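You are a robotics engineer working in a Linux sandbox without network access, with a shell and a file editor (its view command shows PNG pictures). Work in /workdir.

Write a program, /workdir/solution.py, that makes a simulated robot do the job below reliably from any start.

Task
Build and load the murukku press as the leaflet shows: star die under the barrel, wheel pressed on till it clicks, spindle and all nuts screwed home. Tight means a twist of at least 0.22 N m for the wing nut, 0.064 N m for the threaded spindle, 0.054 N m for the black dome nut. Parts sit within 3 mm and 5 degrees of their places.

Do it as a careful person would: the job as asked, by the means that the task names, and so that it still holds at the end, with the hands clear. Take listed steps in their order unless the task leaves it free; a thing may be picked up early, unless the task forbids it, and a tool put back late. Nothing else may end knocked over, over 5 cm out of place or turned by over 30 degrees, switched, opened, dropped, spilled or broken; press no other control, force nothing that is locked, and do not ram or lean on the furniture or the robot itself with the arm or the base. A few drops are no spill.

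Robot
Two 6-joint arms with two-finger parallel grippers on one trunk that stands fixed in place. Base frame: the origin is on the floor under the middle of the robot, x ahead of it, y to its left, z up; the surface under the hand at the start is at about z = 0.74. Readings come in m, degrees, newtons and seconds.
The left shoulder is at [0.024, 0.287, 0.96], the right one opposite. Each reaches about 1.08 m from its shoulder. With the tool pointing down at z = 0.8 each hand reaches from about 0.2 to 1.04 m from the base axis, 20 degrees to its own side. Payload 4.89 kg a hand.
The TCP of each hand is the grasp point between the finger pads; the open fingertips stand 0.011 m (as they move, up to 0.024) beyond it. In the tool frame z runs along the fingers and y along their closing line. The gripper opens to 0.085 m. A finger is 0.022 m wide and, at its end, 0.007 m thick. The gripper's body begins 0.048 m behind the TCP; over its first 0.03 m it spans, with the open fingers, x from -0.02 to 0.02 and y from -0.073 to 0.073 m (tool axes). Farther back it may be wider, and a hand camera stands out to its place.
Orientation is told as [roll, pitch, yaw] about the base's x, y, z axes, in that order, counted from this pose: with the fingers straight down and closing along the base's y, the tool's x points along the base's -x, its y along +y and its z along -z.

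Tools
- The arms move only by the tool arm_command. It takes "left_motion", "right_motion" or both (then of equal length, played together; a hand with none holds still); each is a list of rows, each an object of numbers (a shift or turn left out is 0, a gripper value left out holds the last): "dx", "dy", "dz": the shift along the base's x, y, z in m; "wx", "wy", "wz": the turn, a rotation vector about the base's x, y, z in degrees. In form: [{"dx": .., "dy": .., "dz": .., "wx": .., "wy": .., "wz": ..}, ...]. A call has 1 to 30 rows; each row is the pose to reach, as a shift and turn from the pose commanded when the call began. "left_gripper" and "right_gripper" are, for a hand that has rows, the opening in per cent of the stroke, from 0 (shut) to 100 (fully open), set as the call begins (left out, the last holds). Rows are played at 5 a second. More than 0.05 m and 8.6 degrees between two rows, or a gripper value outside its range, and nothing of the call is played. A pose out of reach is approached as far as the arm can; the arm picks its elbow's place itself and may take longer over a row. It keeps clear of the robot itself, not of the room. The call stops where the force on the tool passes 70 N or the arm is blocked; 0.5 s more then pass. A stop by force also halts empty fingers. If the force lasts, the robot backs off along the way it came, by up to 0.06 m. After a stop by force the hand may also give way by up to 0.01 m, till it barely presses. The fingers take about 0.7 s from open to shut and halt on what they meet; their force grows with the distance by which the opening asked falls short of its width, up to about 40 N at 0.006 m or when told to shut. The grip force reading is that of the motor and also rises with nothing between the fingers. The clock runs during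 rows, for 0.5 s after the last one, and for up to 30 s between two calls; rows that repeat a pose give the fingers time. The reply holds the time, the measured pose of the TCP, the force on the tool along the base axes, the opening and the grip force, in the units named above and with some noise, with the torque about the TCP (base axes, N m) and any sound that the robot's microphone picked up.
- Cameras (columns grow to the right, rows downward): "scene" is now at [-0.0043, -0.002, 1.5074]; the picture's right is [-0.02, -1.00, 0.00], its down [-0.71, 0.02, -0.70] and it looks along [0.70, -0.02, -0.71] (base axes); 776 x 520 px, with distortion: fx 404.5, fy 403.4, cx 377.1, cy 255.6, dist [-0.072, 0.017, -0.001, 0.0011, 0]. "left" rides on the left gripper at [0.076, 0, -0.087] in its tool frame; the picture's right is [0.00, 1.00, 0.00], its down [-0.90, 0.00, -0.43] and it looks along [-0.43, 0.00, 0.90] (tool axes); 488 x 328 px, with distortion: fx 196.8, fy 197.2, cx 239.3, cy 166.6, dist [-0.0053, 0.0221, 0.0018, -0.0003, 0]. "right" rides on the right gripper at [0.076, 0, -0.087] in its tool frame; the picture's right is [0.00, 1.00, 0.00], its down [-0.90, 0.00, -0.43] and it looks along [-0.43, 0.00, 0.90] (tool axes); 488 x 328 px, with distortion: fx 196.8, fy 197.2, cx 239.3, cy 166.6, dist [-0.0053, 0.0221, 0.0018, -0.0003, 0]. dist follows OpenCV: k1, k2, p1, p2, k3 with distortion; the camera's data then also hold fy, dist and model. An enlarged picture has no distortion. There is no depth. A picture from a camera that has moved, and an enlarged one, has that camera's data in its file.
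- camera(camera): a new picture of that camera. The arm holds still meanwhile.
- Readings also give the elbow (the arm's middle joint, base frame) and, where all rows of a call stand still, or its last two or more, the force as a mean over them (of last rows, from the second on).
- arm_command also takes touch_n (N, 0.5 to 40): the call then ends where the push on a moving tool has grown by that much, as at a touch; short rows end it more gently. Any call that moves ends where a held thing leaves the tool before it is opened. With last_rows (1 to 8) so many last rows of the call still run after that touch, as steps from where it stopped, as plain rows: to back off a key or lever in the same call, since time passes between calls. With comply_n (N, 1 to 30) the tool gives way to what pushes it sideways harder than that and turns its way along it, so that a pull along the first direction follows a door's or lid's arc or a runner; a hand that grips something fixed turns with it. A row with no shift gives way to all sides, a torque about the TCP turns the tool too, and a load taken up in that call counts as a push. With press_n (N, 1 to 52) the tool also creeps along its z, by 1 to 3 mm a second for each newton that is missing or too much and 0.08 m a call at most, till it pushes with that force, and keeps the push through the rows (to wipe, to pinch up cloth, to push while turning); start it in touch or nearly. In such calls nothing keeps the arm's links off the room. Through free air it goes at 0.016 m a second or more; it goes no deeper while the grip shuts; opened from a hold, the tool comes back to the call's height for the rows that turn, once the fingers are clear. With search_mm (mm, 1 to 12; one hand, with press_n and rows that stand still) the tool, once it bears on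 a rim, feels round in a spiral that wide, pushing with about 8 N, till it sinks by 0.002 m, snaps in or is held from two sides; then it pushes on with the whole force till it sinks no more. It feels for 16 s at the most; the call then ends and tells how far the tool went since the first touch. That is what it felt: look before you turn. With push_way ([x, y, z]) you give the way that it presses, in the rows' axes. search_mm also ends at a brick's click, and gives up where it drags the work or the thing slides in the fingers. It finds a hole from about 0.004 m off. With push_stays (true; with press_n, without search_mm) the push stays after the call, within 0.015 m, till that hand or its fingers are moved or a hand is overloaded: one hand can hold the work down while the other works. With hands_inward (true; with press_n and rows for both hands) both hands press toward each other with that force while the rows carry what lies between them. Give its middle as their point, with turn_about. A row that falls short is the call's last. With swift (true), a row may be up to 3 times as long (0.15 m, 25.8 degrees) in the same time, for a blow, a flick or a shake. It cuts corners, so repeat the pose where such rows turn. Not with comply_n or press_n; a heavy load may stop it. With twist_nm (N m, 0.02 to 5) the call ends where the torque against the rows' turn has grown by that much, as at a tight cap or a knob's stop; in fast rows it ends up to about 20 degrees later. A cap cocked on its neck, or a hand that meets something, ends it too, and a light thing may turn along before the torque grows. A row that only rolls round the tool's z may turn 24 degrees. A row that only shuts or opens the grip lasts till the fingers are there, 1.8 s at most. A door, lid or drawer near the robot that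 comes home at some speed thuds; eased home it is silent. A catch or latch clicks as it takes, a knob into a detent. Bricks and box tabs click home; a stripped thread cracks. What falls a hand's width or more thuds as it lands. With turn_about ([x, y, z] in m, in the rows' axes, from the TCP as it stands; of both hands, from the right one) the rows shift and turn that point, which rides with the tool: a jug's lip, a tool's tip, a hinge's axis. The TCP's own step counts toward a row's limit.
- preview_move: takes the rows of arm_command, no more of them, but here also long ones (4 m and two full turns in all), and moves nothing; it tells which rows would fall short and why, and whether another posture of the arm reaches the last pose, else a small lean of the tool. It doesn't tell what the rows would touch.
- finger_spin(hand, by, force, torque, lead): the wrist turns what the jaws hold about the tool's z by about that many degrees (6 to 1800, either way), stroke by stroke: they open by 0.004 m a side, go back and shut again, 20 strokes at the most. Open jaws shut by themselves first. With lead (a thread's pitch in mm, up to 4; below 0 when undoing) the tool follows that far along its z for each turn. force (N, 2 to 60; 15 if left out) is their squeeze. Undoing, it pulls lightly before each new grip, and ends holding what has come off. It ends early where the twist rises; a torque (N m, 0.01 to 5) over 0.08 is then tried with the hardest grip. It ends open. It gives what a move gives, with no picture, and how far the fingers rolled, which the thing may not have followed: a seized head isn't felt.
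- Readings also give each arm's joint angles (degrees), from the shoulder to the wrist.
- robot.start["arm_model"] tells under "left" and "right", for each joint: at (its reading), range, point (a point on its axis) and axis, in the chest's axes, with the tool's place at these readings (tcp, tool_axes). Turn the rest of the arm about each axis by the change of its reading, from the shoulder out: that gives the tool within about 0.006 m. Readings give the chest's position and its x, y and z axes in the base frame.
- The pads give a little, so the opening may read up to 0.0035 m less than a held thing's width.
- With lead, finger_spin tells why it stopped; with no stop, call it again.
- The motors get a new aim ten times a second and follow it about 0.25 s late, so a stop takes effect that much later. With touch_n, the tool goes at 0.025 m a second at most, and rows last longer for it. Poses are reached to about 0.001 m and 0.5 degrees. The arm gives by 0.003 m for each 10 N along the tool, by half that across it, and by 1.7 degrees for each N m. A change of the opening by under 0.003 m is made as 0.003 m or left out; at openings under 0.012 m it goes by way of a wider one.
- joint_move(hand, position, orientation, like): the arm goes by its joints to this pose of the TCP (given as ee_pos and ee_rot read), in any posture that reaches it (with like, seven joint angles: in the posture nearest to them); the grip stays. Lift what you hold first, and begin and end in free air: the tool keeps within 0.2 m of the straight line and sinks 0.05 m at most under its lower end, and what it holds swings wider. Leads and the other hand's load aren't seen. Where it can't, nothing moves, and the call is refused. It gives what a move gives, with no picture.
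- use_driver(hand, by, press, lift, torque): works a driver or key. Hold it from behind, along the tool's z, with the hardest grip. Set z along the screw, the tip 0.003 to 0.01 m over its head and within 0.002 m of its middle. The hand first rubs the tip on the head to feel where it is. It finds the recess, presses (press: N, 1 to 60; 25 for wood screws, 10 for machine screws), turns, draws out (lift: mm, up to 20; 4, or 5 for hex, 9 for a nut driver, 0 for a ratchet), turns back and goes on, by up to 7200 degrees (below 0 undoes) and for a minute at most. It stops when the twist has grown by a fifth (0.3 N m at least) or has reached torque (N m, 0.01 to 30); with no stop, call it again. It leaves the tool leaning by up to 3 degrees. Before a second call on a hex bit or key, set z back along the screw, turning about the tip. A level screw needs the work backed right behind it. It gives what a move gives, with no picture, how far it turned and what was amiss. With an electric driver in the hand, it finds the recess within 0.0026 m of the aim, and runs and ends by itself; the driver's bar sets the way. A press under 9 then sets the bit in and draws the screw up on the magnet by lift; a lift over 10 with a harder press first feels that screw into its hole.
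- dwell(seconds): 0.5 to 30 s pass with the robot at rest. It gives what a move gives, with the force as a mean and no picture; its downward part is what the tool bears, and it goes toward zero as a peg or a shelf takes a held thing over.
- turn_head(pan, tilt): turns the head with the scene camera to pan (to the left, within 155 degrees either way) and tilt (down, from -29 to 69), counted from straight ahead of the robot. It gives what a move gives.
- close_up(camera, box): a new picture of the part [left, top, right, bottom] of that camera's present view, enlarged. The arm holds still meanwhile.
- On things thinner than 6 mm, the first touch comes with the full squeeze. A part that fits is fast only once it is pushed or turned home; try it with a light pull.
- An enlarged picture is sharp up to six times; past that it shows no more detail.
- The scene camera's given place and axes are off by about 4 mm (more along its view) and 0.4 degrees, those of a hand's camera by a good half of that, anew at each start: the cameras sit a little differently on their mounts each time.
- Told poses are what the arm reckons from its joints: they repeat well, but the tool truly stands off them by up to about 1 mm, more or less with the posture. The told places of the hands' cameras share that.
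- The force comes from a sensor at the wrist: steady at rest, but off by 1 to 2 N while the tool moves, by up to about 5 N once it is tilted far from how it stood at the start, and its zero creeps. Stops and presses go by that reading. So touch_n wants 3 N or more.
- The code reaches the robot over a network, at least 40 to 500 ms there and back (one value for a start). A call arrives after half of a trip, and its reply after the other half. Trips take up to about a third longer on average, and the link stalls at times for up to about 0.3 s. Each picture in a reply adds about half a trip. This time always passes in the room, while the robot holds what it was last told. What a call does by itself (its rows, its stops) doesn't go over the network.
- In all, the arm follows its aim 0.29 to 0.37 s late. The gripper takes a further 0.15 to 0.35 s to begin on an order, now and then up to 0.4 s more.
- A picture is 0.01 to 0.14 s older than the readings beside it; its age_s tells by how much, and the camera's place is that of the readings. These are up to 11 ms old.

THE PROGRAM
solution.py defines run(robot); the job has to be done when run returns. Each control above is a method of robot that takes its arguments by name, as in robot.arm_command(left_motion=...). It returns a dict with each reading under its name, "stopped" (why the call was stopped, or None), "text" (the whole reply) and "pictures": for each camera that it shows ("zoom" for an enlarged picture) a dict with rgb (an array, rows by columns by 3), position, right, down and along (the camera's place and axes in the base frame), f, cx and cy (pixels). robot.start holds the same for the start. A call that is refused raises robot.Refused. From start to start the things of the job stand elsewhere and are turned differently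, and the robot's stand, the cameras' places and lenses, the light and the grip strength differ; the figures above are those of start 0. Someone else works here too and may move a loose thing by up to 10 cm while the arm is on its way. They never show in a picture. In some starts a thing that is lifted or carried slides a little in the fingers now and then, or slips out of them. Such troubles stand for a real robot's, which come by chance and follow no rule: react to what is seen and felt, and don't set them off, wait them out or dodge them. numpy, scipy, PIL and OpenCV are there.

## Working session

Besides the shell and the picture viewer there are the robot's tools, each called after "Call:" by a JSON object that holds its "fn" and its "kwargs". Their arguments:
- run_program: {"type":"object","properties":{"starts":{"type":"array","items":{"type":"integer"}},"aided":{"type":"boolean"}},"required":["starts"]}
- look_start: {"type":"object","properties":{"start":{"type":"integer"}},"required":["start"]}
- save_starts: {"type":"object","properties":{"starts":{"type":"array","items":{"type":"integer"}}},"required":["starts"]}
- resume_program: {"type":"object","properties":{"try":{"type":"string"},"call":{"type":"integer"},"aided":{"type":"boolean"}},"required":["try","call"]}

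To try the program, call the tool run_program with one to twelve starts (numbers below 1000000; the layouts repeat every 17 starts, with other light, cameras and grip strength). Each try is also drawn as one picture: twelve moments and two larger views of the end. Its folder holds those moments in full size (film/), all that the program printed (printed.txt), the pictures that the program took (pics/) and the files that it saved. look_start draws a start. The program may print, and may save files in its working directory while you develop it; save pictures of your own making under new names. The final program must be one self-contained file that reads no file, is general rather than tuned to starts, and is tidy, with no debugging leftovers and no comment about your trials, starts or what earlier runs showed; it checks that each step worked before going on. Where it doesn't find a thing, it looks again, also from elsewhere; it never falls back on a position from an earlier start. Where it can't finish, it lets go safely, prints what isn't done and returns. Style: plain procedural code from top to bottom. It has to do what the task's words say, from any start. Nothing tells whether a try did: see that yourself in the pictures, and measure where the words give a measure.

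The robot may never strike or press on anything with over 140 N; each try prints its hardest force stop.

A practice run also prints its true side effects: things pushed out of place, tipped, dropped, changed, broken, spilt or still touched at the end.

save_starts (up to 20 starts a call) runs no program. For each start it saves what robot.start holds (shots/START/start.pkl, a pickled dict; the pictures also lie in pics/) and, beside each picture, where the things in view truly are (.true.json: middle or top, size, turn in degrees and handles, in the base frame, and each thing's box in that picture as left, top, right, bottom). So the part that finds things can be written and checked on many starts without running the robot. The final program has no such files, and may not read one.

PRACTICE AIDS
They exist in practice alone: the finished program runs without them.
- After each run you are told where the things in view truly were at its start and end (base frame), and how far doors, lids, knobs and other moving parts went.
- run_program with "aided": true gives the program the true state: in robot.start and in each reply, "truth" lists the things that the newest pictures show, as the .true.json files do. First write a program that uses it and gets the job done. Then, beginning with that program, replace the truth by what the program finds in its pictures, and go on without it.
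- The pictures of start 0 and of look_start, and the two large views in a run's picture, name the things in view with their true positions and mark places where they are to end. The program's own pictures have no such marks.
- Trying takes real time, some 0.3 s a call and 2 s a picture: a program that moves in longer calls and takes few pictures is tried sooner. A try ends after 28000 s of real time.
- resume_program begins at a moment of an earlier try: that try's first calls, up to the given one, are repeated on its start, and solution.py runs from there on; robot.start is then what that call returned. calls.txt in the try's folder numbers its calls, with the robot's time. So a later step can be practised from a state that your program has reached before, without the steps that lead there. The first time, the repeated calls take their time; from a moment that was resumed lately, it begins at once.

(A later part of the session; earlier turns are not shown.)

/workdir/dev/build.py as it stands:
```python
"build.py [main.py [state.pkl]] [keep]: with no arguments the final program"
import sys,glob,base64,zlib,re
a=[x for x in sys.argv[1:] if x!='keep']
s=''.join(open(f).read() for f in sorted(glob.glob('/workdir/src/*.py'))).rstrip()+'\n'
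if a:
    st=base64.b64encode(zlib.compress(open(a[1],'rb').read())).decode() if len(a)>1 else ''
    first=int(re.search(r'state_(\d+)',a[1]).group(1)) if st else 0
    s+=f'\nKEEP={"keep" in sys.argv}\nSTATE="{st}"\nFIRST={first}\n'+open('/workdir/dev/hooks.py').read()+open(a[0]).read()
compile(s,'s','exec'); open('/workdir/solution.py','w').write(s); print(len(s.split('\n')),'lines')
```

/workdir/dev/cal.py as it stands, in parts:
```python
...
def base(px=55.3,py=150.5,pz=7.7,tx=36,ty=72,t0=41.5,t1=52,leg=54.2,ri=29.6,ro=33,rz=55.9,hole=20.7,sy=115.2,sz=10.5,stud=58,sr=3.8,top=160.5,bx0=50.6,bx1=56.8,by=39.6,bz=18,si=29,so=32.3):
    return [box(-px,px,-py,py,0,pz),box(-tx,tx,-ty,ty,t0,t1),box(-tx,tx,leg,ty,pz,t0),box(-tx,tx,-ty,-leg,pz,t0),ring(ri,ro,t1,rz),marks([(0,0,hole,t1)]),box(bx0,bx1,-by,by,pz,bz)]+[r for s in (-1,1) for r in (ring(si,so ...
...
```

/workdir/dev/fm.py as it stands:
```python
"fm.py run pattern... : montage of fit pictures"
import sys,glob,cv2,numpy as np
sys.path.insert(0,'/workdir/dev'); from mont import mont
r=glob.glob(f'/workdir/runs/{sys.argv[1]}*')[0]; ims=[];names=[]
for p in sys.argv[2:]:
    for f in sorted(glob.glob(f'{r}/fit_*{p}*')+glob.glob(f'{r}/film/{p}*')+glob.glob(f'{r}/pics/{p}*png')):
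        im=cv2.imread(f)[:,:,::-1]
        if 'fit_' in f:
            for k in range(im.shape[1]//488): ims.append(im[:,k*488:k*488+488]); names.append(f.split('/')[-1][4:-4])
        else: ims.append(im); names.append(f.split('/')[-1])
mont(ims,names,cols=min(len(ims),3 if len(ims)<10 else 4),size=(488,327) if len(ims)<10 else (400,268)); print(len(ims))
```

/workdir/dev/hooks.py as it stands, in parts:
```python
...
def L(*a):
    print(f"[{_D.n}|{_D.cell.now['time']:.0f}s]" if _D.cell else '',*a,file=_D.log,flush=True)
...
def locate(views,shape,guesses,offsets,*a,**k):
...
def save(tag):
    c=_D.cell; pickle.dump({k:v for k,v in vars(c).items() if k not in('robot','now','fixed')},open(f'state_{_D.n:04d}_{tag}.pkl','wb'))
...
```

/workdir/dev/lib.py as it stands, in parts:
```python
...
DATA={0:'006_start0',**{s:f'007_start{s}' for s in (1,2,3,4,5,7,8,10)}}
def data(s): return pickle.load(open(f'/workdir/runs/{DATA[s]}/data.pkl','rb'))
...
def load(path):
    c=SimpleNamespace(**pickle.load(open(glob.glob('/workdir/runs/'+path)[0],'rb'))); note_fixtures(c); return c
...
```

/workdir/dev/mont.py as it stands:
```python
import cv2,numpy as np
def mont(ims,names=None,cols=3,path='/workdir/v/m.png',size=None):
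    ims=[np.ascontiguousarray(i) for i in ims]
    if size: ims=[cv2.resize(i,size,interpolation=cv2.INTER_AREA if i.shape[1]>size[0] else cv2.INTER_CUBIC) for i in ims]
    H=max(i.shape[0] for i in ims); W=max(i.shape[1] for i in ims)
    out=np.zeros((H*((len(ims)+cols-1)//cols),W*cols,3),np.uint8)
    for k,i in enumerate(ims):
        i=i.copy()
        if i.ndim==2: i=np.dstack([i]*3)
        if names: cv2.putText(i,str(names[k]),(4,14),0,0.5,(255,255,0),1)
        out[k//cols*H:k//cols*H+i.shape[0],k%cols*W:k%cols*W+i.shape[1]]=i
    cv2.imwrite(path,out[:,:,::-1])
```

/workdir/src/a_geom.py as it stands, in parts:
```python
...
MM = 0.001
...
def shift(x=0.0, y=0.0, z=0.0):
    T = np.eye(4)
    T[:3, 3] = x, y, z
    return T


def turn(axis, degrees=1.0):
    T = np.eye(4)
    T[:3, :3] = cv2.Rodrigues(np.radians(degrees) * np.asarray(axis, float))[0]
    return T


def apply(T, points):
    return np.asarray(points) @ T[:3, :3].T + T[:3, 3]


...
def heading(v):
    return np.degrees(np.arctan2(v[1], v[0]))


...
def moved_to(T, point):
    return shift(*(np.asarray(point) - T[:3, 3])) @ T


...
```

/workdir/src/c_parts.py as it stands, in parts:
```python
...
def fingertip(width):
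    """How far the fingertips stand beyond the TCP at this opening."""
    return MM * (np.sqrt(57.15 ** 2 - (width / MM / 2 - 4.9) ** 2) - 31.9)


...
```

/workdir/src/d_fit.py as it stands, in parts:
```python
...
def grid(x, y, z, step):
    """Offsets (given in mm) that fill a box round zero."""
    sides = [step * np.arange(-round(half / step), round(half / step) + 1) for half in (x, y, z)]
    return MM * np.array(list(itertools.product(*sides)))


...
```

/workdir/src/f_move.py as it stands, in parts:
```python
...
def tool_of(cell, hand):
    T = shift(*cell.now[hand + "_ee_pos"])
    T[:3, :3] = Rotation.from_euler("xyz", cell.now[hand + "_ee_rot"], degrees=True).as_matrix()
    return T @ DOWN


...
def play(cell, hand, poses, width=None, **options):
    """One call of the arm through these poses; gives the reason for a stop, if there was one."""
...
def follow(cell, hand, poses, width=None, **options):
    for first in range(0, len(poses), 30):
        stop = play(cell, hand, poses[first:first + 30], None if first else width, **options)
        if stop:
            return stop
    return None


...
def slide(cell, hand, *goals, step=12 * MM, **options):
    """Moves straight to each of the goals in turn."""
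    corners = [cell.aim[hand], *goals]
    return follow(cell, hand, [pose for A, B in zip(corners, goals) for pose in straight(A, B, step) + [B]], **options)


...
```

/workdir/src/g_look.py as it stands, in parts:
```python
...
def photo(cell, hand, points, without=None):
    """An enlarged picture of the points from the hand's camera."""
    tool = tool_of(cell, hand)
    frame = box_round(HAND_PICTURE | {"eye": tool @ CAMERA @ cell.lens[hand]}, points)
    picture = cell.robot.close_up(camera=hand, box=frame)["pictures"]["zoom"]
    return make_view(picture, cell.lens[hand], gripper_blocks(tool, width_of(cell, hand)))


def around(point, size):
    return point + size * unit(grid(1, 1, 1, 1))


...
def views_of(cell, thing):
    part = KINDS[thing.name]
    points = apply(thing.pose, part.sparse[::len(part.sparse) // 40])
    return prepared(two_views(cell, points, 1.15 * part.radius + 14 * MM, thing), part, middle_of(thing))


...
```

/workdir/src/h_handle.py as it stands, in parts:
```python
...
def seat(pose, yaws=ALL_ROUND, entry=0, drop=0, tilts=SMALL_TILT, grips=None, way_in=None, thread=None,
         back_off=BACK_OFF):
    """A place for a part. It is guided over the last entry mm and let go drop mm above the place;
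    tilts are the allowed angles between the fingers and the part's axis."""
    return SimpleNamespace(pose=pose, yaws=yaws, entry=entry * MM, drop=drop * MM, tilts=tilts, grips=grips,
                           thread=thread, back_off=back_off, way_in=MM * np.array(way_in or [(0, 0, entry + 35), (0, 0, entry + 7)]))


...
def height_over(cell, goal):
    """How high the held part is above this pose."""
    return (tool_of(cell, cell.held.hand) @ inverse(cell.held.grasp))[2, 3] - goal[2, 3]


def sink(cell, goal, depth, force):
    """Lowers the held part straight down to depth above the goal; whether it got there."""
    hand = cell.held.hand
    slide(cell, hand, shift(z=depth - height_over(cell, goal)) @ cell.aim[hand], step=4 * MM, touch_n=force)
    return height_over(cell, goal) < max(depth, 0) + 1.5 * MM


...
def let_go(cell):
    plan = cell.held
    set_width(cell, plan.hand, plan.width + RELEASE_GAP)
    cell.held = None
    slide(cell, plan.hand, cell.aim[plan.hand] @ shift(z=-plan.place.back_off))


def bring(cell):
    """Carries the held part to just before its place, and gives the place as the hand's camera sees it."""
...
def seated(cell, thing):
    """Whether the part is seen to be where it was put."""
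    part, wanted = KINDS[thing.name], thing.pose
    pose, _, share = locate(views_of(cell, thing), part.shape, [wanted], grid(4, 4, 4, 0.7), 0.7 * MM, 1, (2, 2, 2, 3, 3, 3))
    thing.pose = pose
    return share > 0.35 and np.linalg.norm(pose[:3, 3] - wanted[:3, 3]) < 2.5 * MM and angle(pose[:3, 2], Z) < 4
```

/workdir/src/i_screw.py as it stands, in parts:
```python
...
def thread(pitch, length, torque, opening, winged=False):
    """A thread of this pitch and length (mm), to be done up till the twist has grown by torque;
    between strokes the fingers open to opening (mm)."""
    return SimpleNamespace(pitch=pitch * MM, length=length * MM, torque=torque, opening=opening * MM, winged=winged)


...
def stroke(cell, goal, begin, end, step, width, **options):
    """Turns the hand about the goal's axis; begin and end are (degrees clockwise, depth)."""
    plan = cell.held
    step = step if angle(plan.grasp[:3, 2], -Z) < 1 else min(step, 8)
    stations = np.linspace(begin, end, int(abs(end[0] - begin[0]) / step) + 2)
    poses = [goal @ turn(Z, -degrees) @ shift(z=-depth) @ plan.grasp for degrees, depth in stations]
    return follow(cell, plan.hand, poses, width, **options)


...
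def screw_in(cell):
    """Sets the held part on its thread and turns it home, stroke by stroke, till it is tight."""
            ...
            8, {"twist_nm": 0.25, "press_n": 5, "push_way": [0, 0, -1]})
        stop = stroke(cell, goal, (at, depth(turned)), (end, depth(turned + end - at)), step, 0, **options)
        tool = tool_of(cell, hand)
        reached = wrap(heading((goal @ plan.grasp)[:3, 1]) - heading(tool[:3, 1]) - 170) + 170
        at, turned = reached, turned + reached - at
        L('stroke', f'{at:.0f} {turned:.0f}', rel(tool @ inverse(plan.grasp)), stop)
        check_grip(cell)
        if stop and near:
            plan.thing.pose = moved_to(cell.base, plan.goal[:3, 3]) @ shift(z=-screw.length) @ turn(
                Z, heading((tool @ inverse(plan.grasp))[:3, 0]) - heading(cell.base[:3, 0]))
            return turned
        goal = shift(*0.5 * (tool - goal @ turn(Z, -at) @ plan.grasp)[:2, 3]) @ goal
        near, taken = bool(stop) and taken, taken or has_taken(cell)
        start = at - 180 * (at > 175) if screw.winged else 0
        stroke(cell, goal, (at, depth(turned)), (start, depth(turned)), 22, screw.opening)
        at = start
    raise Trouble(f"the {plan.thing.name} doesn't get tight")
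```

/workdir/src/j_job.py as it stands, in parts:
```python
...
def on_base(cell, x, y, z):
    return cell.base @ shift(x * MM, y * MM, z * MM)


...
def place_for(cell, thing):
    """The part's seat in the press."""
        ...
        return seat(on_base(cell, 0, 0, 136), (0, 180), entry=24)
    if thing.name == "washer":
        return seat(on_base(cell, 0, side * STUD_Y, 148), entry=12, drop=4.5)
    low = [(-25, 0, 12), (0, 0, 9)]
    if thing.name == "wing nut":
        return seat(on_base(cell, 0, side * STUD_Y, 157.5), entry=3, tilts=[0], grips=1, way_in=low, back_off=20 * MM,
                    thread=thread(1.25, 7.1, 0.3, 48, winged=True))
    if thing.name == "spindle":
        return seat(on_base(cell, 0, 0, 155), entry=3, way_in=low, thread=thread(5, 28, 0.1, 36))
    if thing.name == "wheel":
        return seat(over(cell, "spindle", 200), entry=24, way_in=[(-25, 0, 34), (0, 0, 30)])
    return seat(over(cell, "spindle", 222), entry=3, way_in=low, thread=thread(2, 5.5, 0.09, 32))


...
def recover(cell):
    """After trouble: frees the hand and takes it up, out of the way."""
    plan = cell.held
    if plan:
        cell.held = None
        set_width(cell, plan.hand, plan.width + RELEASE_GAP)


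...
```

View /workdir/v/m.png

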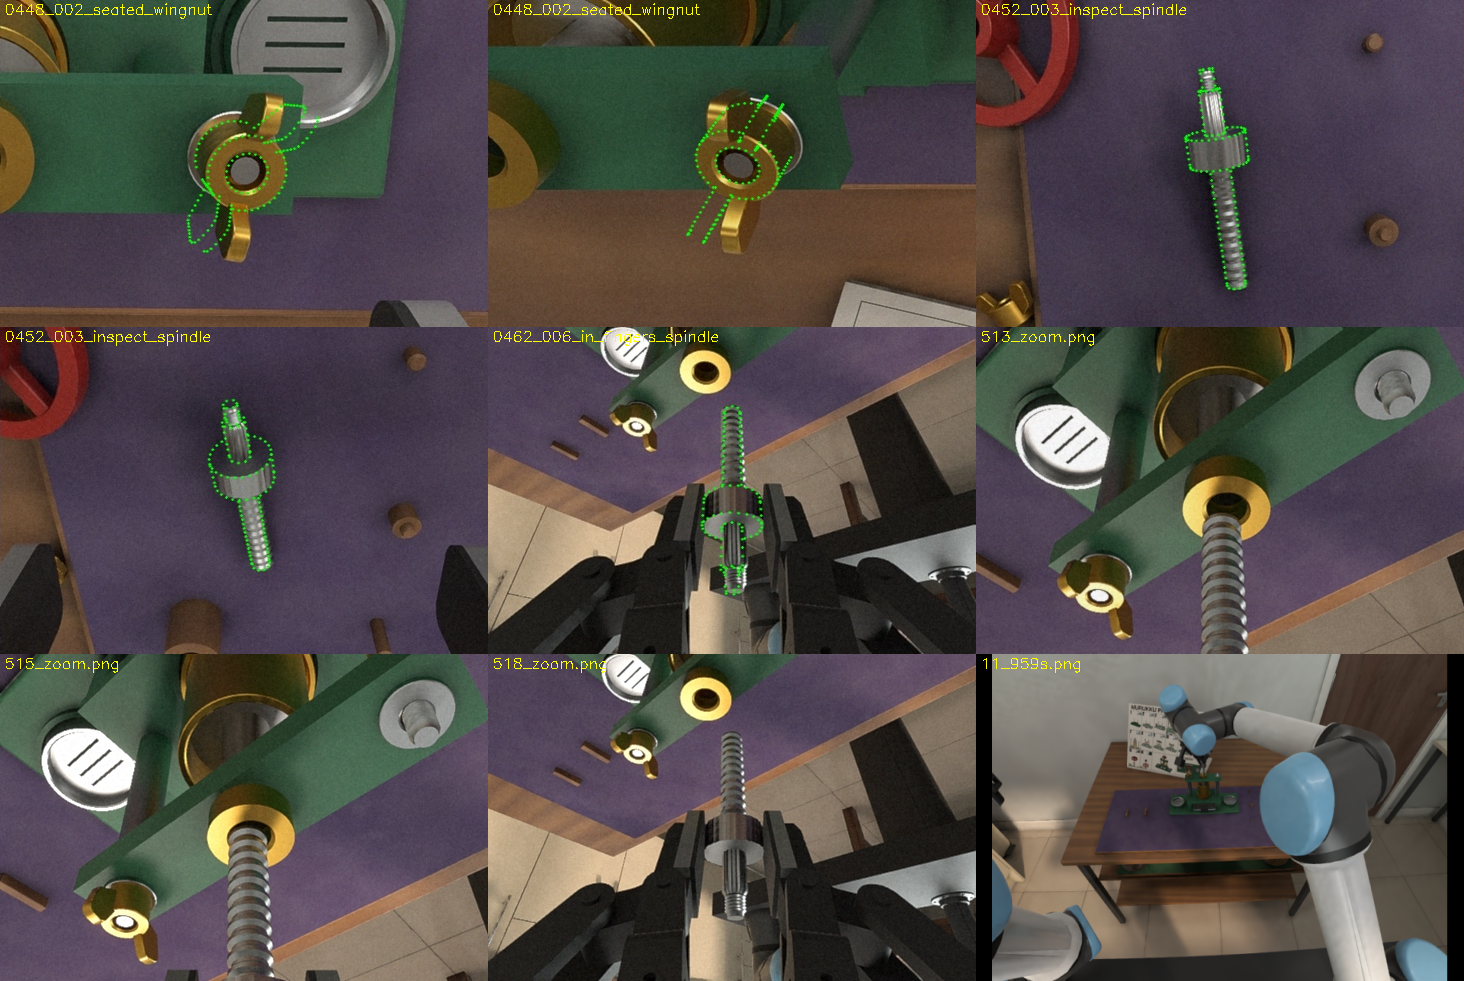

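```bash
cd /workdir
python3 - <<'EOF'
p='/workdir/src/i_screw.py'; s=open(p).read()
s=s.replace("return follow(cell, plan.hand, poses, width, **options)","return follow(cell, plan.hand, [cell.aim[plan.hand]] + poses, width, **options)")
s=s.replace('''            plan.thing.pose = moved_to(cell.base, plan.goal[:3, 3]) @ shift(z=-screw.length) @ turn(
                Z, heading((tool @ inverse(plan.grasp))[:3, 0]) - heading(cell.base[:3, 0]))
''','''            plan.thing.pose = moved_to(cell.base, plan.goal[:3, 3]) @ shift(z=-screw.length)
''')
open(p,'w').write(s)
p='/workdir/src/h_handle.py'; s=open(p).read()
s=s.replace('''    pose, _, share = locate(views_of(cell, thing), part.shape, [wanted], grid(4, 4, 4, 0.7), 0.7 * MM, 1, (2, 2, 2, 3, 3, 3))
''','''    guesses = [wanted @ turn(Z, yaw) for yaw in (range(0, part.spin, 5) if thing.name in ("wing nut", "wheel") else [0])]
    pose, _, share = locate(views_of(cell, thing), part.shape, guesses, grid(4, 4, 4, 0.7), 0.7 * MM, 1, (2, 2, 2, 3, 3, 3))
''')
open(p,'w').write(s)
p='/workdir/src/j_job.py'; s=open(p).read()
s=s.replace('''seat(on_base(cell, 0, 0, 155), entry=3, way_in=low, thread=thread(5, 28, 0.1, 36))''','''seat(on_base(cell, 0, 0, 139), entry=19, way_in=[(-25, 0, 31), (0, 0, 26)], thread=thread(2, 12, 0.1, 36))''')
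open(p,'w').write(s)
EOF
cat > dev/x1.py <<'EOF'
def dev_main(cell):
    plan=cell.held; hand=plan.hand
    plan.place=place_for(cell,plan.thing); plan.goal=moved_to(plan.goal,plan.place.pose[:3,3])
    L('turned',screw_in(cell)); let_go(cell); L(seated(cell,plan.thing)); plan.thing.fitted=True; save('nut')
    plan=retry(take_up,cell,'spindle')
    L('turned',screw_in(cell)); let_go(cell); L(seated(cell,plan.thing)); plan.thing.fitted=True; save('spindle')
    plan=retry(take_up,cell,'wheel'); hand=plan.hand; goal=bring(cell); save('wheelover')
    L(sink(cell,goal,-8*MM,5),height_over(cell,goal)); photo(cell,hand,around(goal[:3,3],0.05))
    if height_over(cell,goal)>0.008: play(cell, hand, [cell.aim[hand]] * 3, press_n=8, search_mm=5, push_way=[0, 0, -1])
    L(sink(cell,goal,-8*MM,8),height_over(cell,goal)); photo(cell,hand,around(goal[:3,3],0.05))
    wheel=tool_of(cell,hand)@inverse(plan.grasp); let_go(cell); plan.thing.pose=wheel
    tool=wheel@plan.grasp; tool=moved_to(tool,apply(wheel,[0,0,0.018])-fingertip(0.013)*tool[:3,2])
    slide(cell,hand,shift(z=0.015)@tool,width=0.013); slide(cell,hand,shift(z=-0.003)@tool,step=3*MM,touch_n=4)
    for f in (10,15,20,25,30,36):
        play(cell,hand,[cell.aim[hand]]*6,press_n=f,push_way=[0,0,-1]); L([k for k in cell.now if 'left' not in k and 'right' not in k],cell.now['text'][:0])
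    slide(cell,hand,shift(z=0.03)@tool)
    plan.thing.pose=plan.goal; L(seated(cell,plan.thing)); plan.thing.fitted=True; save('wheel')
    plan=retry(take_up,cell,'dome nut'); hand=plan.hand; goal=bring(cell); save('domeover')
    L(sink(cell,goal,-8*MM,5),height_over(cell,goal)); photo(cell,hand,around(goal[:3,3],0.05))
    play(cell, hand, [cell.aim[hand]] * 3, press_n=8, search_mm=5, push_way=[0, 0, -1]); L(height_over(cell,goal))
    h=height_over(cell,goal); plan.goal=shift(z=h)@plan.goal
    slide(cell,hand,shift(z=0.012)@cell.aim[hand])
    L('turned',screw_in(cell)); let_go(cell); L(seated(cell,plan.thing)); plan.thing.fitted=True; save('dome')
def retry(f,*a):
    for i in range(3):
        try: return f(*a)
        except Trouble as e: L('TROUBLE',e); recover(a[0])
EOF
python3 dev/build.py dev/x1.py runs/018_start3/state_0410_nutover.pkl
```

```text
1540 lines
```

Call:
{"fn": "resume_program", "kwargs": {"try": "018_start3", "call": 410}}

```text
start 3: the program ran to its end; ended at 1307 s after 186 calls; force stops 0; side effects: none; picture: runs/023_start3/film.png
truly, at the start (base frame, m): catch pan middle [0.588, 0.35, 0.767], turned 178.0 degrees; brass star die middle [0.549, 0.2, 0.758], turned 57.0 degrees; spare steel die middle [0.595, 0.036, 0.758], turned -178.0 degrees; spare steel die middle [0.639, -0.097, 0.758], turned -49.0 degrees; brass barrel middle [0.805, 0.37, 0.783], turned -90.0 degrees; dough log middle [0.778, 0.473, 0.759], turned 4.0 degrees; piston middle [0.809, 0.288, 0.77], turned -165.0 degrees; green bridge bar middle [0.715, 0.295, 0.773], turned -90.0 degrees; pillar sleeve middle [0.815, -0.21, 0.794], turned -90.0 degrees; thick washer middle [0.735, -0.21, 0.763], turned -90.0 degrees; pillar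 sleeve middle [0.815, -0.265, 0.794], turned -90.0 degrees; thick washer middle [0.735, -0.265, 0.763], turned -90.0 degrees; wing nut middle [0.85, -0.262, 0.76], turned 125.0 degrees; wing nut middle [0.776, -0.442, 0.749], turned -68.0 degrees; threaded spindle middle [0.715, -0.337, 0.763], turned -50.0 degrees; red hand wheel middle [0.65, -0.435, 0.76], turned 7.0 degrees
truly, at the end (base frame, m): catch pan middle [0.752, -0.002, 0.775], turned -90.0 degrees; brass star die middle [0.755, 0.0, 0.81], turned 73.0 degrees; spare steel die middle [0.755, 0.116, 0.766], turned -90.0 degrees; spare steel die middle [0.755, -0.116, 0.766], turned -50.0 degrees; brass barrel middle [0.756, 0.0, 0.838], turned -91.0 degrees; piston middle [0.757, 0.0, 0.861], turned -164.0 degrees; green bridge bar middle [0.756, 0.0, 0.899], turned -89.0 degrees; pillar sleeve middle [0.756, 0.058, 0.846], turned -88.0 degrees; thick washer middle [0.755, 0.058, 0.901], turned -91.0 degrees; pillar sleeve middle [0.755, -0.058, 0.846], turned -86.0 degrees; thick washer middle [0.756, -0.058, 0.901], turned -89.0 degrees; wing nut middle [0.756, 0.058, 0.912], turned -10.0 degrees; wing nut middle [0.775, -0.444, 0.749], turned -63.0 degrees; threaded spindle middle [0.756, 0.0, 0.928], turned -50.0 degrees; red hand wheel middle [0.756, 0.0, 0.961], turned 16.0 degrees; black dome nut middle [0.526, -0.31, 0.76], turned -158.0 degrees
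 goal=bring(cell); save('domeover')
                                              ^^^^^^^^^
AttributeError: 'NoneType' object has no attribute 'hand'
```

```bash
cd /workdir && W=230 dev/lg 023_start3 'turned' | grep -v '^ *File\|Traceback' | grep -v "{'twist_nm': 0.08, 'gripper': 0.0}.* 3[0-9]\.[0-9] $" | sed 's/stopped in row/STOP/; s/(right hand): the torque grew by the amount asked//; s/; the commanded pose is now the measured one//' | cut -c1-210
```

```text
[442|872s] turned 2205.572048903891
[443|872s] > arm r 1 {'gripper': 28.013} [ 1.4 56.3 178.4] [ -0.1 1. 144.5] F [ 0.7 -0.5 -0.4] T [ 0.08 0.12 -0.02] w 24.1 0.1 
[448|883s] locate seated wing nut [ 0.2 57.8 148.7] tilt 0.6 dir -95 yaw 170 share 0.64 moved 1.7mm 0.6deg 0.3s
[448|883s] True
[452|889s] locate inspect spindle [ 6. -330.5 7.2] tilt 83.3 dir -172 yaw -82 share 0.50 moved 60.5mm 80.3deg 2.6s
[452|889s] plan right 2.57 [ -72.7 -342. 28.6] tilt 121.7 dir 8 yaw 8 -> [ -6. -10.4 220.5] tilt 155.0 dir 60 yaw -120
[454|899s] > arm r 1 {} [-110.3 -347. 52.4] [ -0.5 58.1 -172. ] F [-2. 0. 2.5] T [-0.02 0.1 -0.01] w 38.9 0.1 
[455|900s] locate pick spindle [ 4.5 -331.4 7.1] tilt 83.2 dir -172 yaw -82 share 0.53 moved 1.8mm 0.1deg 0.0s
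[456|900s] > arm r 12 {'touch_n': 5} [ -74. -343. 28.4] [ 0.4 58. -171.7] F [-1.7 -0.1 1.6] T [ 0. 0.02 -0.01] w 38.9 0.1 
[457|903s] > arm r 1 {'gripper': 0.0} [ -74.1 -342.9 28.5] [ 0.4 58. -171.7] F [-1.2 -0.4 1.5] T [0. 0.01 0.02] w 25.5 32.6 
[458|904s] locate in_fingers spindle [ 5.9 -331.6 5.8] tilt 83.3 dir -172 yaw -82 share 0.38 moved 2.1mm 0.3deg 0.0s
[463|921s] locate in_fingers spindle [-26.1 0.5 168.5] tilt 0.2 dir 139 yaw -130 share 0.39 moved 2.0mm 0.2deg 0.0s
[463|921s] slid 0.29 [-0.17 0.65 -0.1 ] [-0.4 0.05 0.14]
[463|921s] base off [-0.89 -0.52 0.02] [0.52 0.34 0. 0.41 0.81 0. 0. 0. 0. 0.74 0. 0. 0.63 0. ]
[465|923s] > arm r 6 {'touch_n': 4} [ 8.7 -8.4 239.9] [ 0.1 -25. 140.1] F [ 1.9 -2. 0.2] T [0.01 0.28 0. ] w 25.5 32.4 STOP 5 (right hand): TOUCH
[466|925s] > arm r 3 {'press_n': 8, 'search_mm': 5, 'push_way': [0, 0, -1]} [ 9.2 -10. 219.9] [ -0.3 -26. 137.3] F [-6.1 -4.9 9. ] T [0.15 0.25 0.1 ] w 25.5 32.6 the right tool went since the first touch: [-0.0
[467|943s] > arm r 30 {'twist_nm': 0.25, 'press_n': 5, 'push_way': [0, 0, -1], 'gripper': 0.0} [ -2. 12.6 219.3] [ -0.3 -24.9 -80. ] F [-3.7 0.3 4.2] T [ 0.12 0.34 -0.08] w 25.5 32.9 
[467|950s] stroke 220 220 [ -0.5 1.3 137.9] tilt 0.3 dir -33 yaw 10 None
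[469|953s] pull [-0.4, 3.2]
[472|962s] > arm r 30 {'twist_nm': 0.08, 'gripper': 0.0} [ 9.1 -8.1 218.6] [ 0.4 -24.8 139.7] F [ 1.7 -1.4 0.7] T [0.11 0.31 0.02] w 25.5 33.0 STOP 1 
[472|963s] stroke 0 220 [ 0. -1.2 137.2] tilt 0.5 dir 98 yaw -130 STOP 1 
[474|964s] > arm r 30 {'twist_nm': 0.1, 'gripper': 0.0} [ -1. -11.6 218.7] [ 0. -25.1 85.1] F [-0.4 -1.4 0.5] T [0.16 0.18 0.03] w 25.5 32.9 
[475|972s] > arm r 18 {'twist_nm': 0.1} [ -7.1 -9.2 218.6] [ -0.1 -25. 50.3] F [ 0. -0.8 0.9] T [0.18 0.13 0.09] w 25.5 32.4 
[475|976s] stroke 90 310 [ 0.3 -0.4 137.2] tilt 0.2 dir 101 yaw 140 None
[477|980s] > arm r 30 {'twist_nm': 0.08, 'gripper': 0.0} [ -3.3 11.1 217.6] [ -0.3 -25.2 -74.1] F [ 1.3 -0.8 0.5] T [ 0.11 0.18 -0.06] w 25.5 32.8 STOP 30 
[477|987s] stroke 214 524 [ -0.6 -0.4 136.2] tilt 0.2 dir 38 yaw 16 STOP 30 
[479|994s] > arm r 30 {'twist_nm': 0.1, 'gripper': 0.0} [ -0.7 -12.2 217. ] [ 0.2 -25.2 85.3] F [ 0.4 -0.4 0.8] T [0.03 0.21 0.07] w 25.9 33.0 
[480|1002s] > arm r 18 {'twist_nm': 0.1} [ -7.4 -9.6 216.9] [ 0.2 -25.2 50. ] F [-1.7 0.8 1.2] T [0.03 0.09 0.02] w 25.9 32.9 
[480|1006s] stroke 90 614 [ -0.1 -0.4 135.5] tilt 0.2 dir -73 yaw 140 None
[482|1010s] > arm r 30 {'twist_nm': 0.08, 'gripper': 0.0} [ -1.9 11.4 216.3] [ -0.2 -25. -79.9] F [2.4 0.6 0.2] T [ 0.05 0.22 -0.09] w 25.9 33.0 STOP 30 
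[482|1017s] stroke 220 834 [ -0.3 -0. 134.9] tilt 0.2 dir -30 yaw 10 STOP 30 
[484|1024s] > arm r 30 {'twist_nm': 0.1, 'gripper': 0.0} [ -0.7 -11.8 215.2] [ -0.1 -25.3 85.8] F [ 0.5 -1.4 1.3] T [0.11 0.21 0.05] w 25.5 32.4 
[485|1033s] > arm r 18 {'twist_nm': 0.1} [ -7.1 -9.3 215. ] [ 0. -25.3 50.2] F [-0.3 -0.3 1.5] T [0.14 0.14 0.05] w 25.5 32.7 
[485|1037s] stroke 90 924 [ 0.5 -0.1 133.7] tilt 0.2 dir -143 yaw 140 None
[487|1041s] > arm r 30 {'twist_nm': 0.08, 'gripper': 0.0} [ -1.8 11.4 214.7] [ -0.3 -25.2 -79.5] F [ 1.9 -0.3 1.3] T [ 0.11 0.12 -0.04] w 25.5 33.0 STOP 30 
[487|1050s] stroke 220 1144 [ -0.2 -0.3 133.3] tilt 0.2 dir 31 yaw 10 STOP 30 
[489|1057s] > arm r 30 {'twist_nm': 0.1, 'gripper': 0.0} [ -0.7 -12.1 213.6] [ -0.1 -25.1 85.4] F [ 0.1 -0.7 1. ] T [0.06 0.24 0.07] w 25.5 32.9 
[490|1064s] > arm r 18 {'twist_nm': 0.1} [ -7.2 -9.4 213.4] [ -0.2 -25.1 50. ] F [-0.1 -0.6 0.4] T [0.2 0.18 0.09] w 25.5 33.2 
[490|1068s] stroke 90 1234 [ 0.4 -0.6 132. ] tilt 0.2 dir 137 yaw 140 None
[492|1072s] > arm r 30 {'twist_nm': 0.08, 'gripper': 0.0} [ -6.5 8.6 213.4] [ -0.1 -25.4 -53.2] F [0.5 0.5 1.2] T [ 0.03 0.04 -0.02] w 25.5 33.4 STOP 28 
[492|1079s] stroke 193 1427 [ 0.5 -1.2 132.1] tilt 0.3 dir 116 yaw 37 STOP 28 
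[494|1086s] > arm r 30 {'twist_nm': 0.1, 'gripper': 0.0} [ -0.6 -12.3 212.5] [ 0.1 -25.1 85.4] F [-0.5 -0.6 1.2] T [ 0.02 0.14 -0.01] w 25.9 32.9 
[495|1093s] > arm r 18 {'twist_nm': 0.1} [ -7.1 -9.6 212.5] [ 0.1 -25.1 50. ] F [-1.2 -0.1 1. ] T [0.12 0.11 0.07] w 25.9 32.6 
[495|1097s] stroke 90 1517 [ 0.2 -0.6 131.1] tilt 0.0 dir -28 yaw 140 None
[497|1101s] > arm r 30 {'twist_nm': 0.08, 'gripper': 0.0} [ -6.9 8.5 211. ] [ -0.2 -25.1 -50.5] F [-1.2 -1.6 1.9] T [0.17 0.05 0.02] w 25.9 32.7 STOP 27 
[497|1108s] stroke 191 1708 [ 0.2 -0.7 129.6] tilt 0.2 dir 42 yaw 39 STOP 27 
[499|1114s] > arm r 30 {'twist_nm': 0.1, 'gripper': 0.0} [ -0.5 -12.4 211.1] [ 0. -25.3 85.4] F [ 0.4 -1. 1.8] T [0.1 0.23 0.05] w 25.5 32.8 
[500|1121s] > arm r 18 {'twist_nm': 0.1} [ -7.2 -9.7 211. ] [ 0. -25.4 50.1] F [-0.3 0.5 3.4] T [0.2 0.15 0.08] w 25.5 32.8 
[500|1126s] stroke 90 1797 [ 0.5 -0.4 129.7] tilt 0.3 dir -138 yaw 140 None
[502|1129s] > arm r 30 {'twist_nm': 0.08, 'gripper': 0.0} [ -4. 9.8 209.5] [ -0.3 -25.3 -66.9] F [-0.2 -0.2 1.5] T [ 0.05 0.08 -0.04] w 25.5 32.7 STOP 29 
[502|1136s] stroke 207 2004 [ 0.2 -1.4 128.2] tilt 0.3 dir 63 yaw 23 STOP 29 
[504|1143s] > arm r 30 {'twist_nm': 0.1, 'gripper': 0.0} [ -0.3 -12.2 209.4] [ 0. -25.3 85.5] F [-0.7 -1.2 0.9] T [0.15 0.15 0.01] w 25.5 33.0 
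[505|1150s] > arm r 18 {'twist_nm': 0.1} [ -7.2 -9.6 209.2] [ 0. -25.3 50.1] F [-0.1 0.7 0.1] T [0.12 0.16 0.07] w 25.5 33.0 
[505|1154s] stroke 90 2094 [ 0.4 -0.4 127.9] tilt 0.2 dir -143 yaw 140 None
[507|1158s] > arm r 30 {'twist_nm': 0.08, 'gripper': 0.0} [ -3.8 -12.1 209.1] [ -0.1 -25.4 71.7] F [ 4.7 -2.2 0.8] T [ 0.06 0.21 -0.06] w 25.9 32.7 STOP 13 
[507|1162s] stroke 68 2163 [ 0. -0.6 127.8] tilt 0.3 dir -135 yaw 162 STOP 13 
[509|1165s] > arm r 30 {'twist_nm': 0.1, 'gripper': 0.0} [ 9. -8.6 208.4] [ 0.2 -25.4 136.2] F [ 2.2 -0.6 1.7] T [-0.02 0.34 -0.03] w 25.5 32.6 STOP 5 
[509|1167s] stroke 4 2166 [ -0. -0.4 127.1] tilt 0.3 dir -9 yaw -134 STOP 5 
[509|1167s] turned 2166.448402004017
[510|1167s] > arm r 1 {'gripper': 38.058} [ 9.1 -8.5 208.4] [ 0.1 -25.4 136.5] F [ 2.1 -0.1 0.9] T [-0.01 0.31 0.06] w 32.9 0.1 
[515|1179s] locate seated spindle [ 1.7 0.1 125.9] tilt 0.6 dir -177 yaw -0 share 0.46 moved 2.0mm 0.6deg 0.1s
[515|1179s] True
[519|1184s] locate inspect wheel [-105.6 -433.4 -2. ] tilt 16.2 dir -90 yaw 36 share 0.81 moved 1.6mm 16.2deg 2.9s
[519|1184s] plan right 0.07 [-105.5 -443.1 31.6] tilt 163.8 dir 90 yaw 173 -> [ 1.2 0.1 234.9] tilt 180.0 dir -3 yaw 180
[521|1189s] locate pick wheel [-105.3 -433.5 -2.1] tilt 16.5 dir -90 yaw 36 share 0.83 moved 0.3mm 0.3deg 0.1s
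[522|1189s] > arm r 12 {'touch_n': 5} [-105.3 -444. 31.2] [16.1 2.1 -7.2] F [ 0.8 -1.2 0.4] T [0.18 0.14 0.01] w 35.5 0.0 
[523|1192s] > arm r 1 {'gripper': 0.0} [-105.3 -443. 31.4] [16.1 2.1 -7.2] F [ 1. -0.6 1. ] T [0.11 0.17 0. ] w 21.8 33.0 
[524|1194s] locate in_fingers wheel [-104.9 -432.8 -2.7] tilt 16.4 dir -90 yaw 36 share 0.76 moved 1.0mm 0.2deg 0.0s
[527|1201s] locate in_fingers wheel [-23.4 0.6 233.4] tilt 0.6 dir -150 yaw 45 share 0.79 moved 0.9mm 0.4deg 0.0s
[527|1201s] slid 0.32 [-0.01 -0.36 0.05] [-0.12 -0.19 -0.33]
[527|1201s] base off [ 0.1 -0.21 -0.15] [0.62 0.44 0.55 0.73 0. 0.7 0. 0.79 0.75 0.74 0.82 0. 0.52 0.78 0. ]
[529|1204s] > arm r 11 {'touch_n': 5} [ 0.9 -0.6 244. ] [-0.1 -0.1 0.1] F [ 0.8 -0.9 0.2] T [ 0.16 0.21 -0.04] w 21.8 32.7 STOP 8 (right hand): TOUCH
[529|1206s] False 0.009261797855602993
[531|1206s] > arm r 3 {'press_n': 8, 'search_mm': 5, 'push_way': [0, 0, -1]} [ 0.5 -0. 233.7] [-0.5 -0.1 0.5] F [ 1.7 -3. 8.4] T [ 0.09 0.12 -0.02] w 21.8 32.9 the right tool went since the first touch: [-0.000
[532|1224s] > arm r 3 {'touch_n': 8} [ 0.2 -0.1 233.8] [-0.4 -0.4 0.6] F [ 0.2 -0.7 2.1] T [ 0.13 0.09 -0.03] w 21.8 32.1 STOP 3 (right hand): TOUCH
[532|1225s] True -0.0009369321043799506
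[534|1225s] > arm r 1 {'gripper': 34.152} [ 0.2 -0.1 233.4] [-0.4 -0.4 0.6] F [ 0.1 -0.5 1. ] T [ 0.08 0.03 -0.03] w 28.9 0.0 
[537|1230s] > arm r 8 {'touch_n': 4} [ 0.4 -0. 242.7] [-0.4 -0.4 0.6] F [ 0.8 -0.6 0.2] T [ 0.11 0.16 -0.01] w 12.9 0.0 STOP 8 (right hand): TOUCH
[538|1232s] > arm r 6 {'press_n': 10, 'push_way': [0, 0, -1]} [ 0.4 -0. 242.5] [-0.3 -0.6 0.6] F [ 0.5 -1. 10.1] T [ 0.1 0.2 -0.01] w 12.9 0.0 
[538|1234s] ['stopped', 'text', 'time', 'chest position', 'chest axes', 'head pan, tilt', 'pictures'] 
[539|1234s] > arm r 6 {'press_n': 15, 'push_way': [0, 0, -1]} [ 0.4 0.1 242.4] [-0.2 -0.7 0.6] F [ 0.1 -1.4 15.9] T [ 0.1 0.2 -0.01] w 12.9 0.0 
[539|1236s] ['stopped', 'text', 'time', 'chest position', 'chest axes', 'head pan, tilt', 'pictures'] 
[540|1236s] > arm r 6 {'press_n': 20, 'push_way': [0, 0, -1]} [ 0.4 0.1 242.3] [-0.2 -0.8 0.6] F [-0.1 -1.4 19.5] T [ 0.07 0.2 -0.01] w 12.9 0.4 
[540|1238s] ['stopped', 'text', 'time', 'chest position', 'chest axes', 'head pan, tilt', 'pictures'] 
[541|1238s] > arm r 6 {'press_n': 25, 'push_way': [0, 0, -1]} [ -0. -0.3 241.1] [-0.3 -0.9 0.6] F [-0.8 -1.7 25.1] T [ 0.04 0.23 -0.02] w 13.3 1.2 heard: snap
[541|1239s] ['stopped', 'text', 'time', 'chest position', 'chest axes', 'head pan, tilt', 'heard', 'pictures'] 
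[542|1239s] > arm r 6 {'press_n': 30, 'push_way': [0, 0, -1]} [ -0. -0.3 241.1] [-0.3 -1. 0.6] F [-1.1 -2.2 30.2] T [ 0.05 0.27 -0.01] w 13.3 1.2 
[542|1241s] ['stopped', 'text', 'time', 'chest position', 'chest axes', 'head pan, tilt', 'pictures'] 
[543|1241s] > arm r 6 {'press_n': 36, 'push_way': [0, 0, -1]} [ -0. -0.2 241. ] [-0.3 -1.1 0.6] F [-1.9 -2.5 35.4] T [-0.01 0.29 -0.01] w 13.7 2.3 
[543|1243s] ['stopped', 'text', 'time', 'chest position', 'chest axes', 'head pan, tilt', 'pictures'] 
[548|1248s] locate seated wheel [ 1. -0.2 197.6] tilt 0.6 dir -121 yaw 45 share 0.71 moved 2.4mm 0.6deg 0.5s
[548|1248s] True
[552|1254s] locate inspect dome nut [-233.3 -309.9 14. ] tilt 154.9 dir -0 yaw -0 share 0.43 moved 14.9mm 155.0deg 1.1s
[570|1276s] locate inspect dome nut [-233.2 -310. 14.1] tilt 155.0 dir 1 yaw 0 share 0.47 moved 14.9mm 155.1deg 1.2s
[570|1276s] TROUBLE there is no way to take the dome nut
[574|1280s] locate inspect dome nut [-233.2 -309.9 14.1] tilt 154.7 dir 1 yaw 0 share 0.46 moved 14.8mm 154.8deg 1.2s
[574|1280s] TROUBLE there is no way to take the dome nut
[578|1284s] locate inspect dome nut [-233.3 -309.8 14. ] tilt 155.0 dir -0 yaw -0 share 0.43 moved 14.8mm 155.0deg 1.2s
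[596|1307s] locate inspect dome nut [-233.3 -309.8 14.2] tilt 155.3 dir 0 yaw 0 share 0.46 moved 15.0mm 155.3deg 1.2s
[596|1307s] TROUBLE there is no way to take the dome nut
AttributeError: 'NoneType' object has no attribute 'hand'
```

```bash
cd /workdir
python3 dev/fm.py 023_start3 0552 0548 0515 0448
```

```text
8
```

View /workdir/v/m.png

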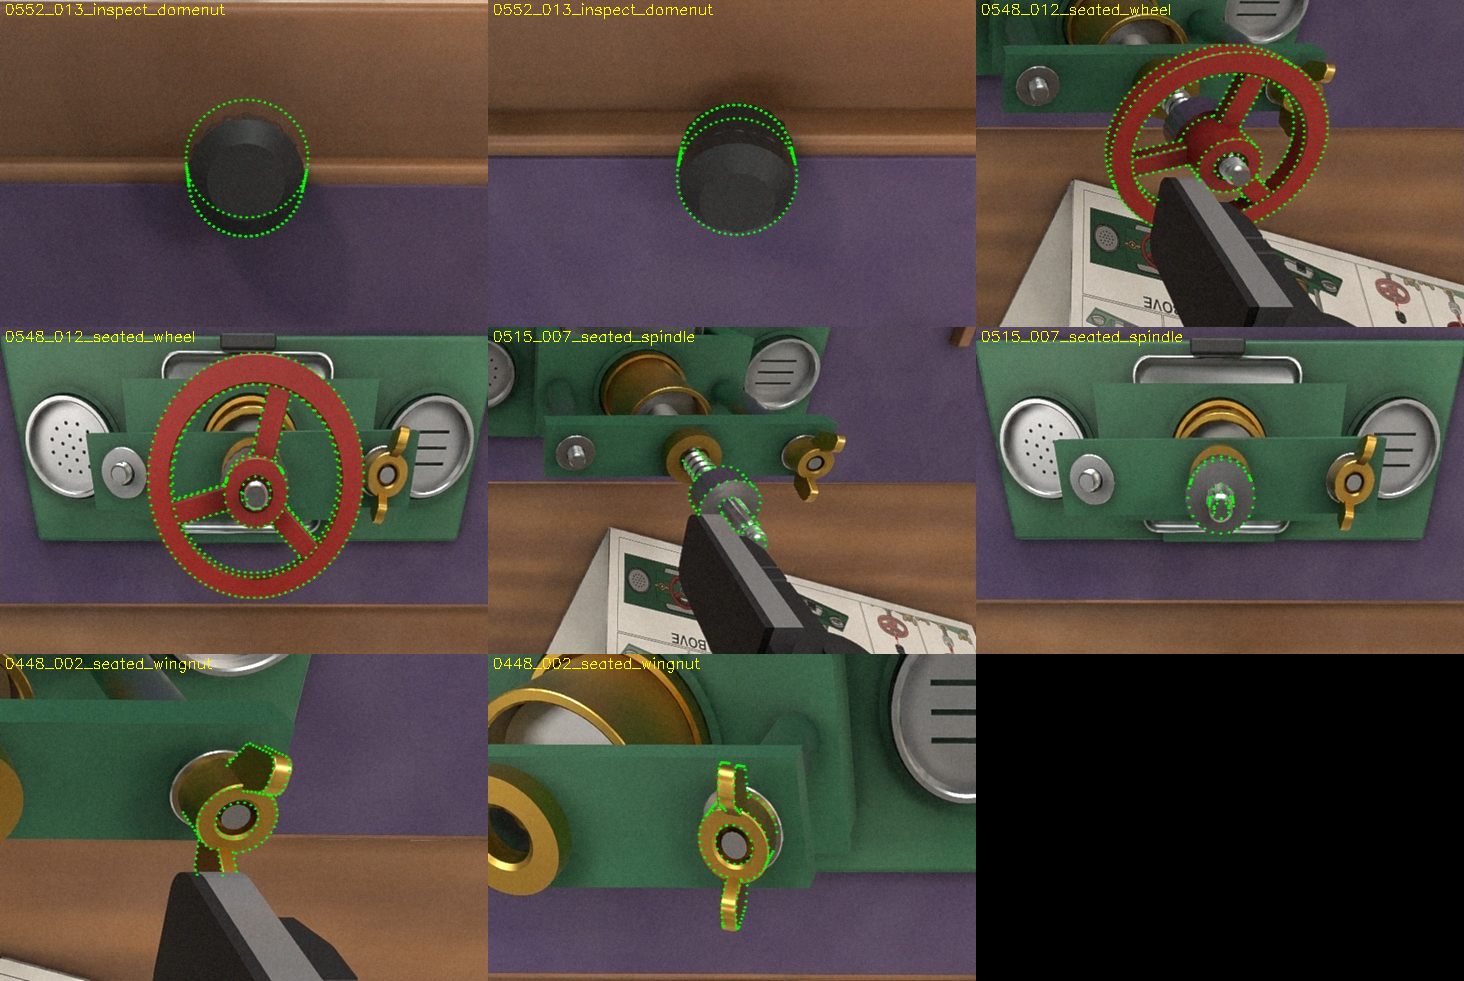

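```bash
cd /workdir && ls shots | tr '\n' ' ' && python3 - <<'EOF'
exec(open('dev/lib.py').read())
d=data(0); print(d.keys()); 
for s in range(17):
    f=glob.glob(f'shots/{s}/pics/*scene*true.json')
    T=json.load(open(f[0])); T=T if isinstance(T,list) else T.get('things',T)
    for t in T:
        if 'dome' in t['name']: print(s,{k:v for k,v in t.items() if k not in('name','box')})
EOF
sed -n 1,200p dev/coll.py | grep -n "truth\|\[name\|parts" | head -20
```

```text
0 1 10 11 12 13 14 15 16 2 3 4 5 6 7 8 9 dict_keys(['left_fa', 'left_fb', 'right_fa', 'right_fb', 'scene0', 'scene1', 'scene2', 'leaflet', 'left_survey0', 'left_survey1', 'left_base0', 'left_base1', 'left_base2', 'left_base3', 'spare steel die|10|left|0', 'spare steel die|10|left|1', 'piston|11|left|0', 'piston|11|left|1', 'catch pan|12|left|0', 'catch pan|12|left|1', 'green bridge bar|13|left|0', 'green bridge bar|13|left|1', 'dough log|14|left|0', 'dough log|14|left|1', 'brass barrel|15|left|0', 'brass barrel|15|left|1', 'right_survey0', 'right_survey1', 'right_base0', 'right_base1', 'right_base2', 'right_base3', 'brass star die|6|right|0', 'brass star die|6|right|1', 'red hand wheel|7|right|0', 'red hand wheel|7|right|1', 'pillar sleeve|8|right|0', 'pillar sleeve|8|right|1', 'pillar sleeve|10|right|0', 'pillar sleeve|10|right|1', 'threaded spindle|12|right|0', 'threaded spindle|12|right|1', 'wing nut|13|right|0', 'wing nut|13|right|1', 'wing nut|14|right|0', 'wing nut|14|right|1', 'spare steel die|15|right|0', 'spare steel die|15|right|1', 'things', 'B'])
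24:        out[name]=p
33:        for t in r['truth']['things'] if isinstance(r['truth'],dict) else r['truth']:
69:                        out[f"{t['name']}|{k}|{h}|{len(got)-1}"]['truth']=t
```

```bash
cd /workdir && python3 - <<'EOF'
exec(open('dev/lib.py').read())
ims=[];names=[]
for s in DATA:
    d=data(s)
    for k in d:
        if 'dome' in k:
            t=d[k].get('truth'); 
            if k.endswith('0'): print(s,k,{a:b for a,b in t.items() if a not in('name','box')})
            ims.append((255*(np.asarray(d[k]['rgb'])/255.)**0.5).astype(np.uint8)); names.append(f'{s} {k}')
mont(ims,names,cols=4,size=(400,268)); print(len(ims))
print(open(glob.glob('shots/3/pics/*scene*true.json')[0]).read()[:600])
EOF
```

```text
Traceback (most recent call last):
  File "<stdin>", line 10, in <module>
  File "/workdir/dev/mont.py", line 5, in mont
    H=max(i.shape[0] for i in ims); W=max(i.shape[1] for i in ims)
ValueError: max() iterable argument is empty
```

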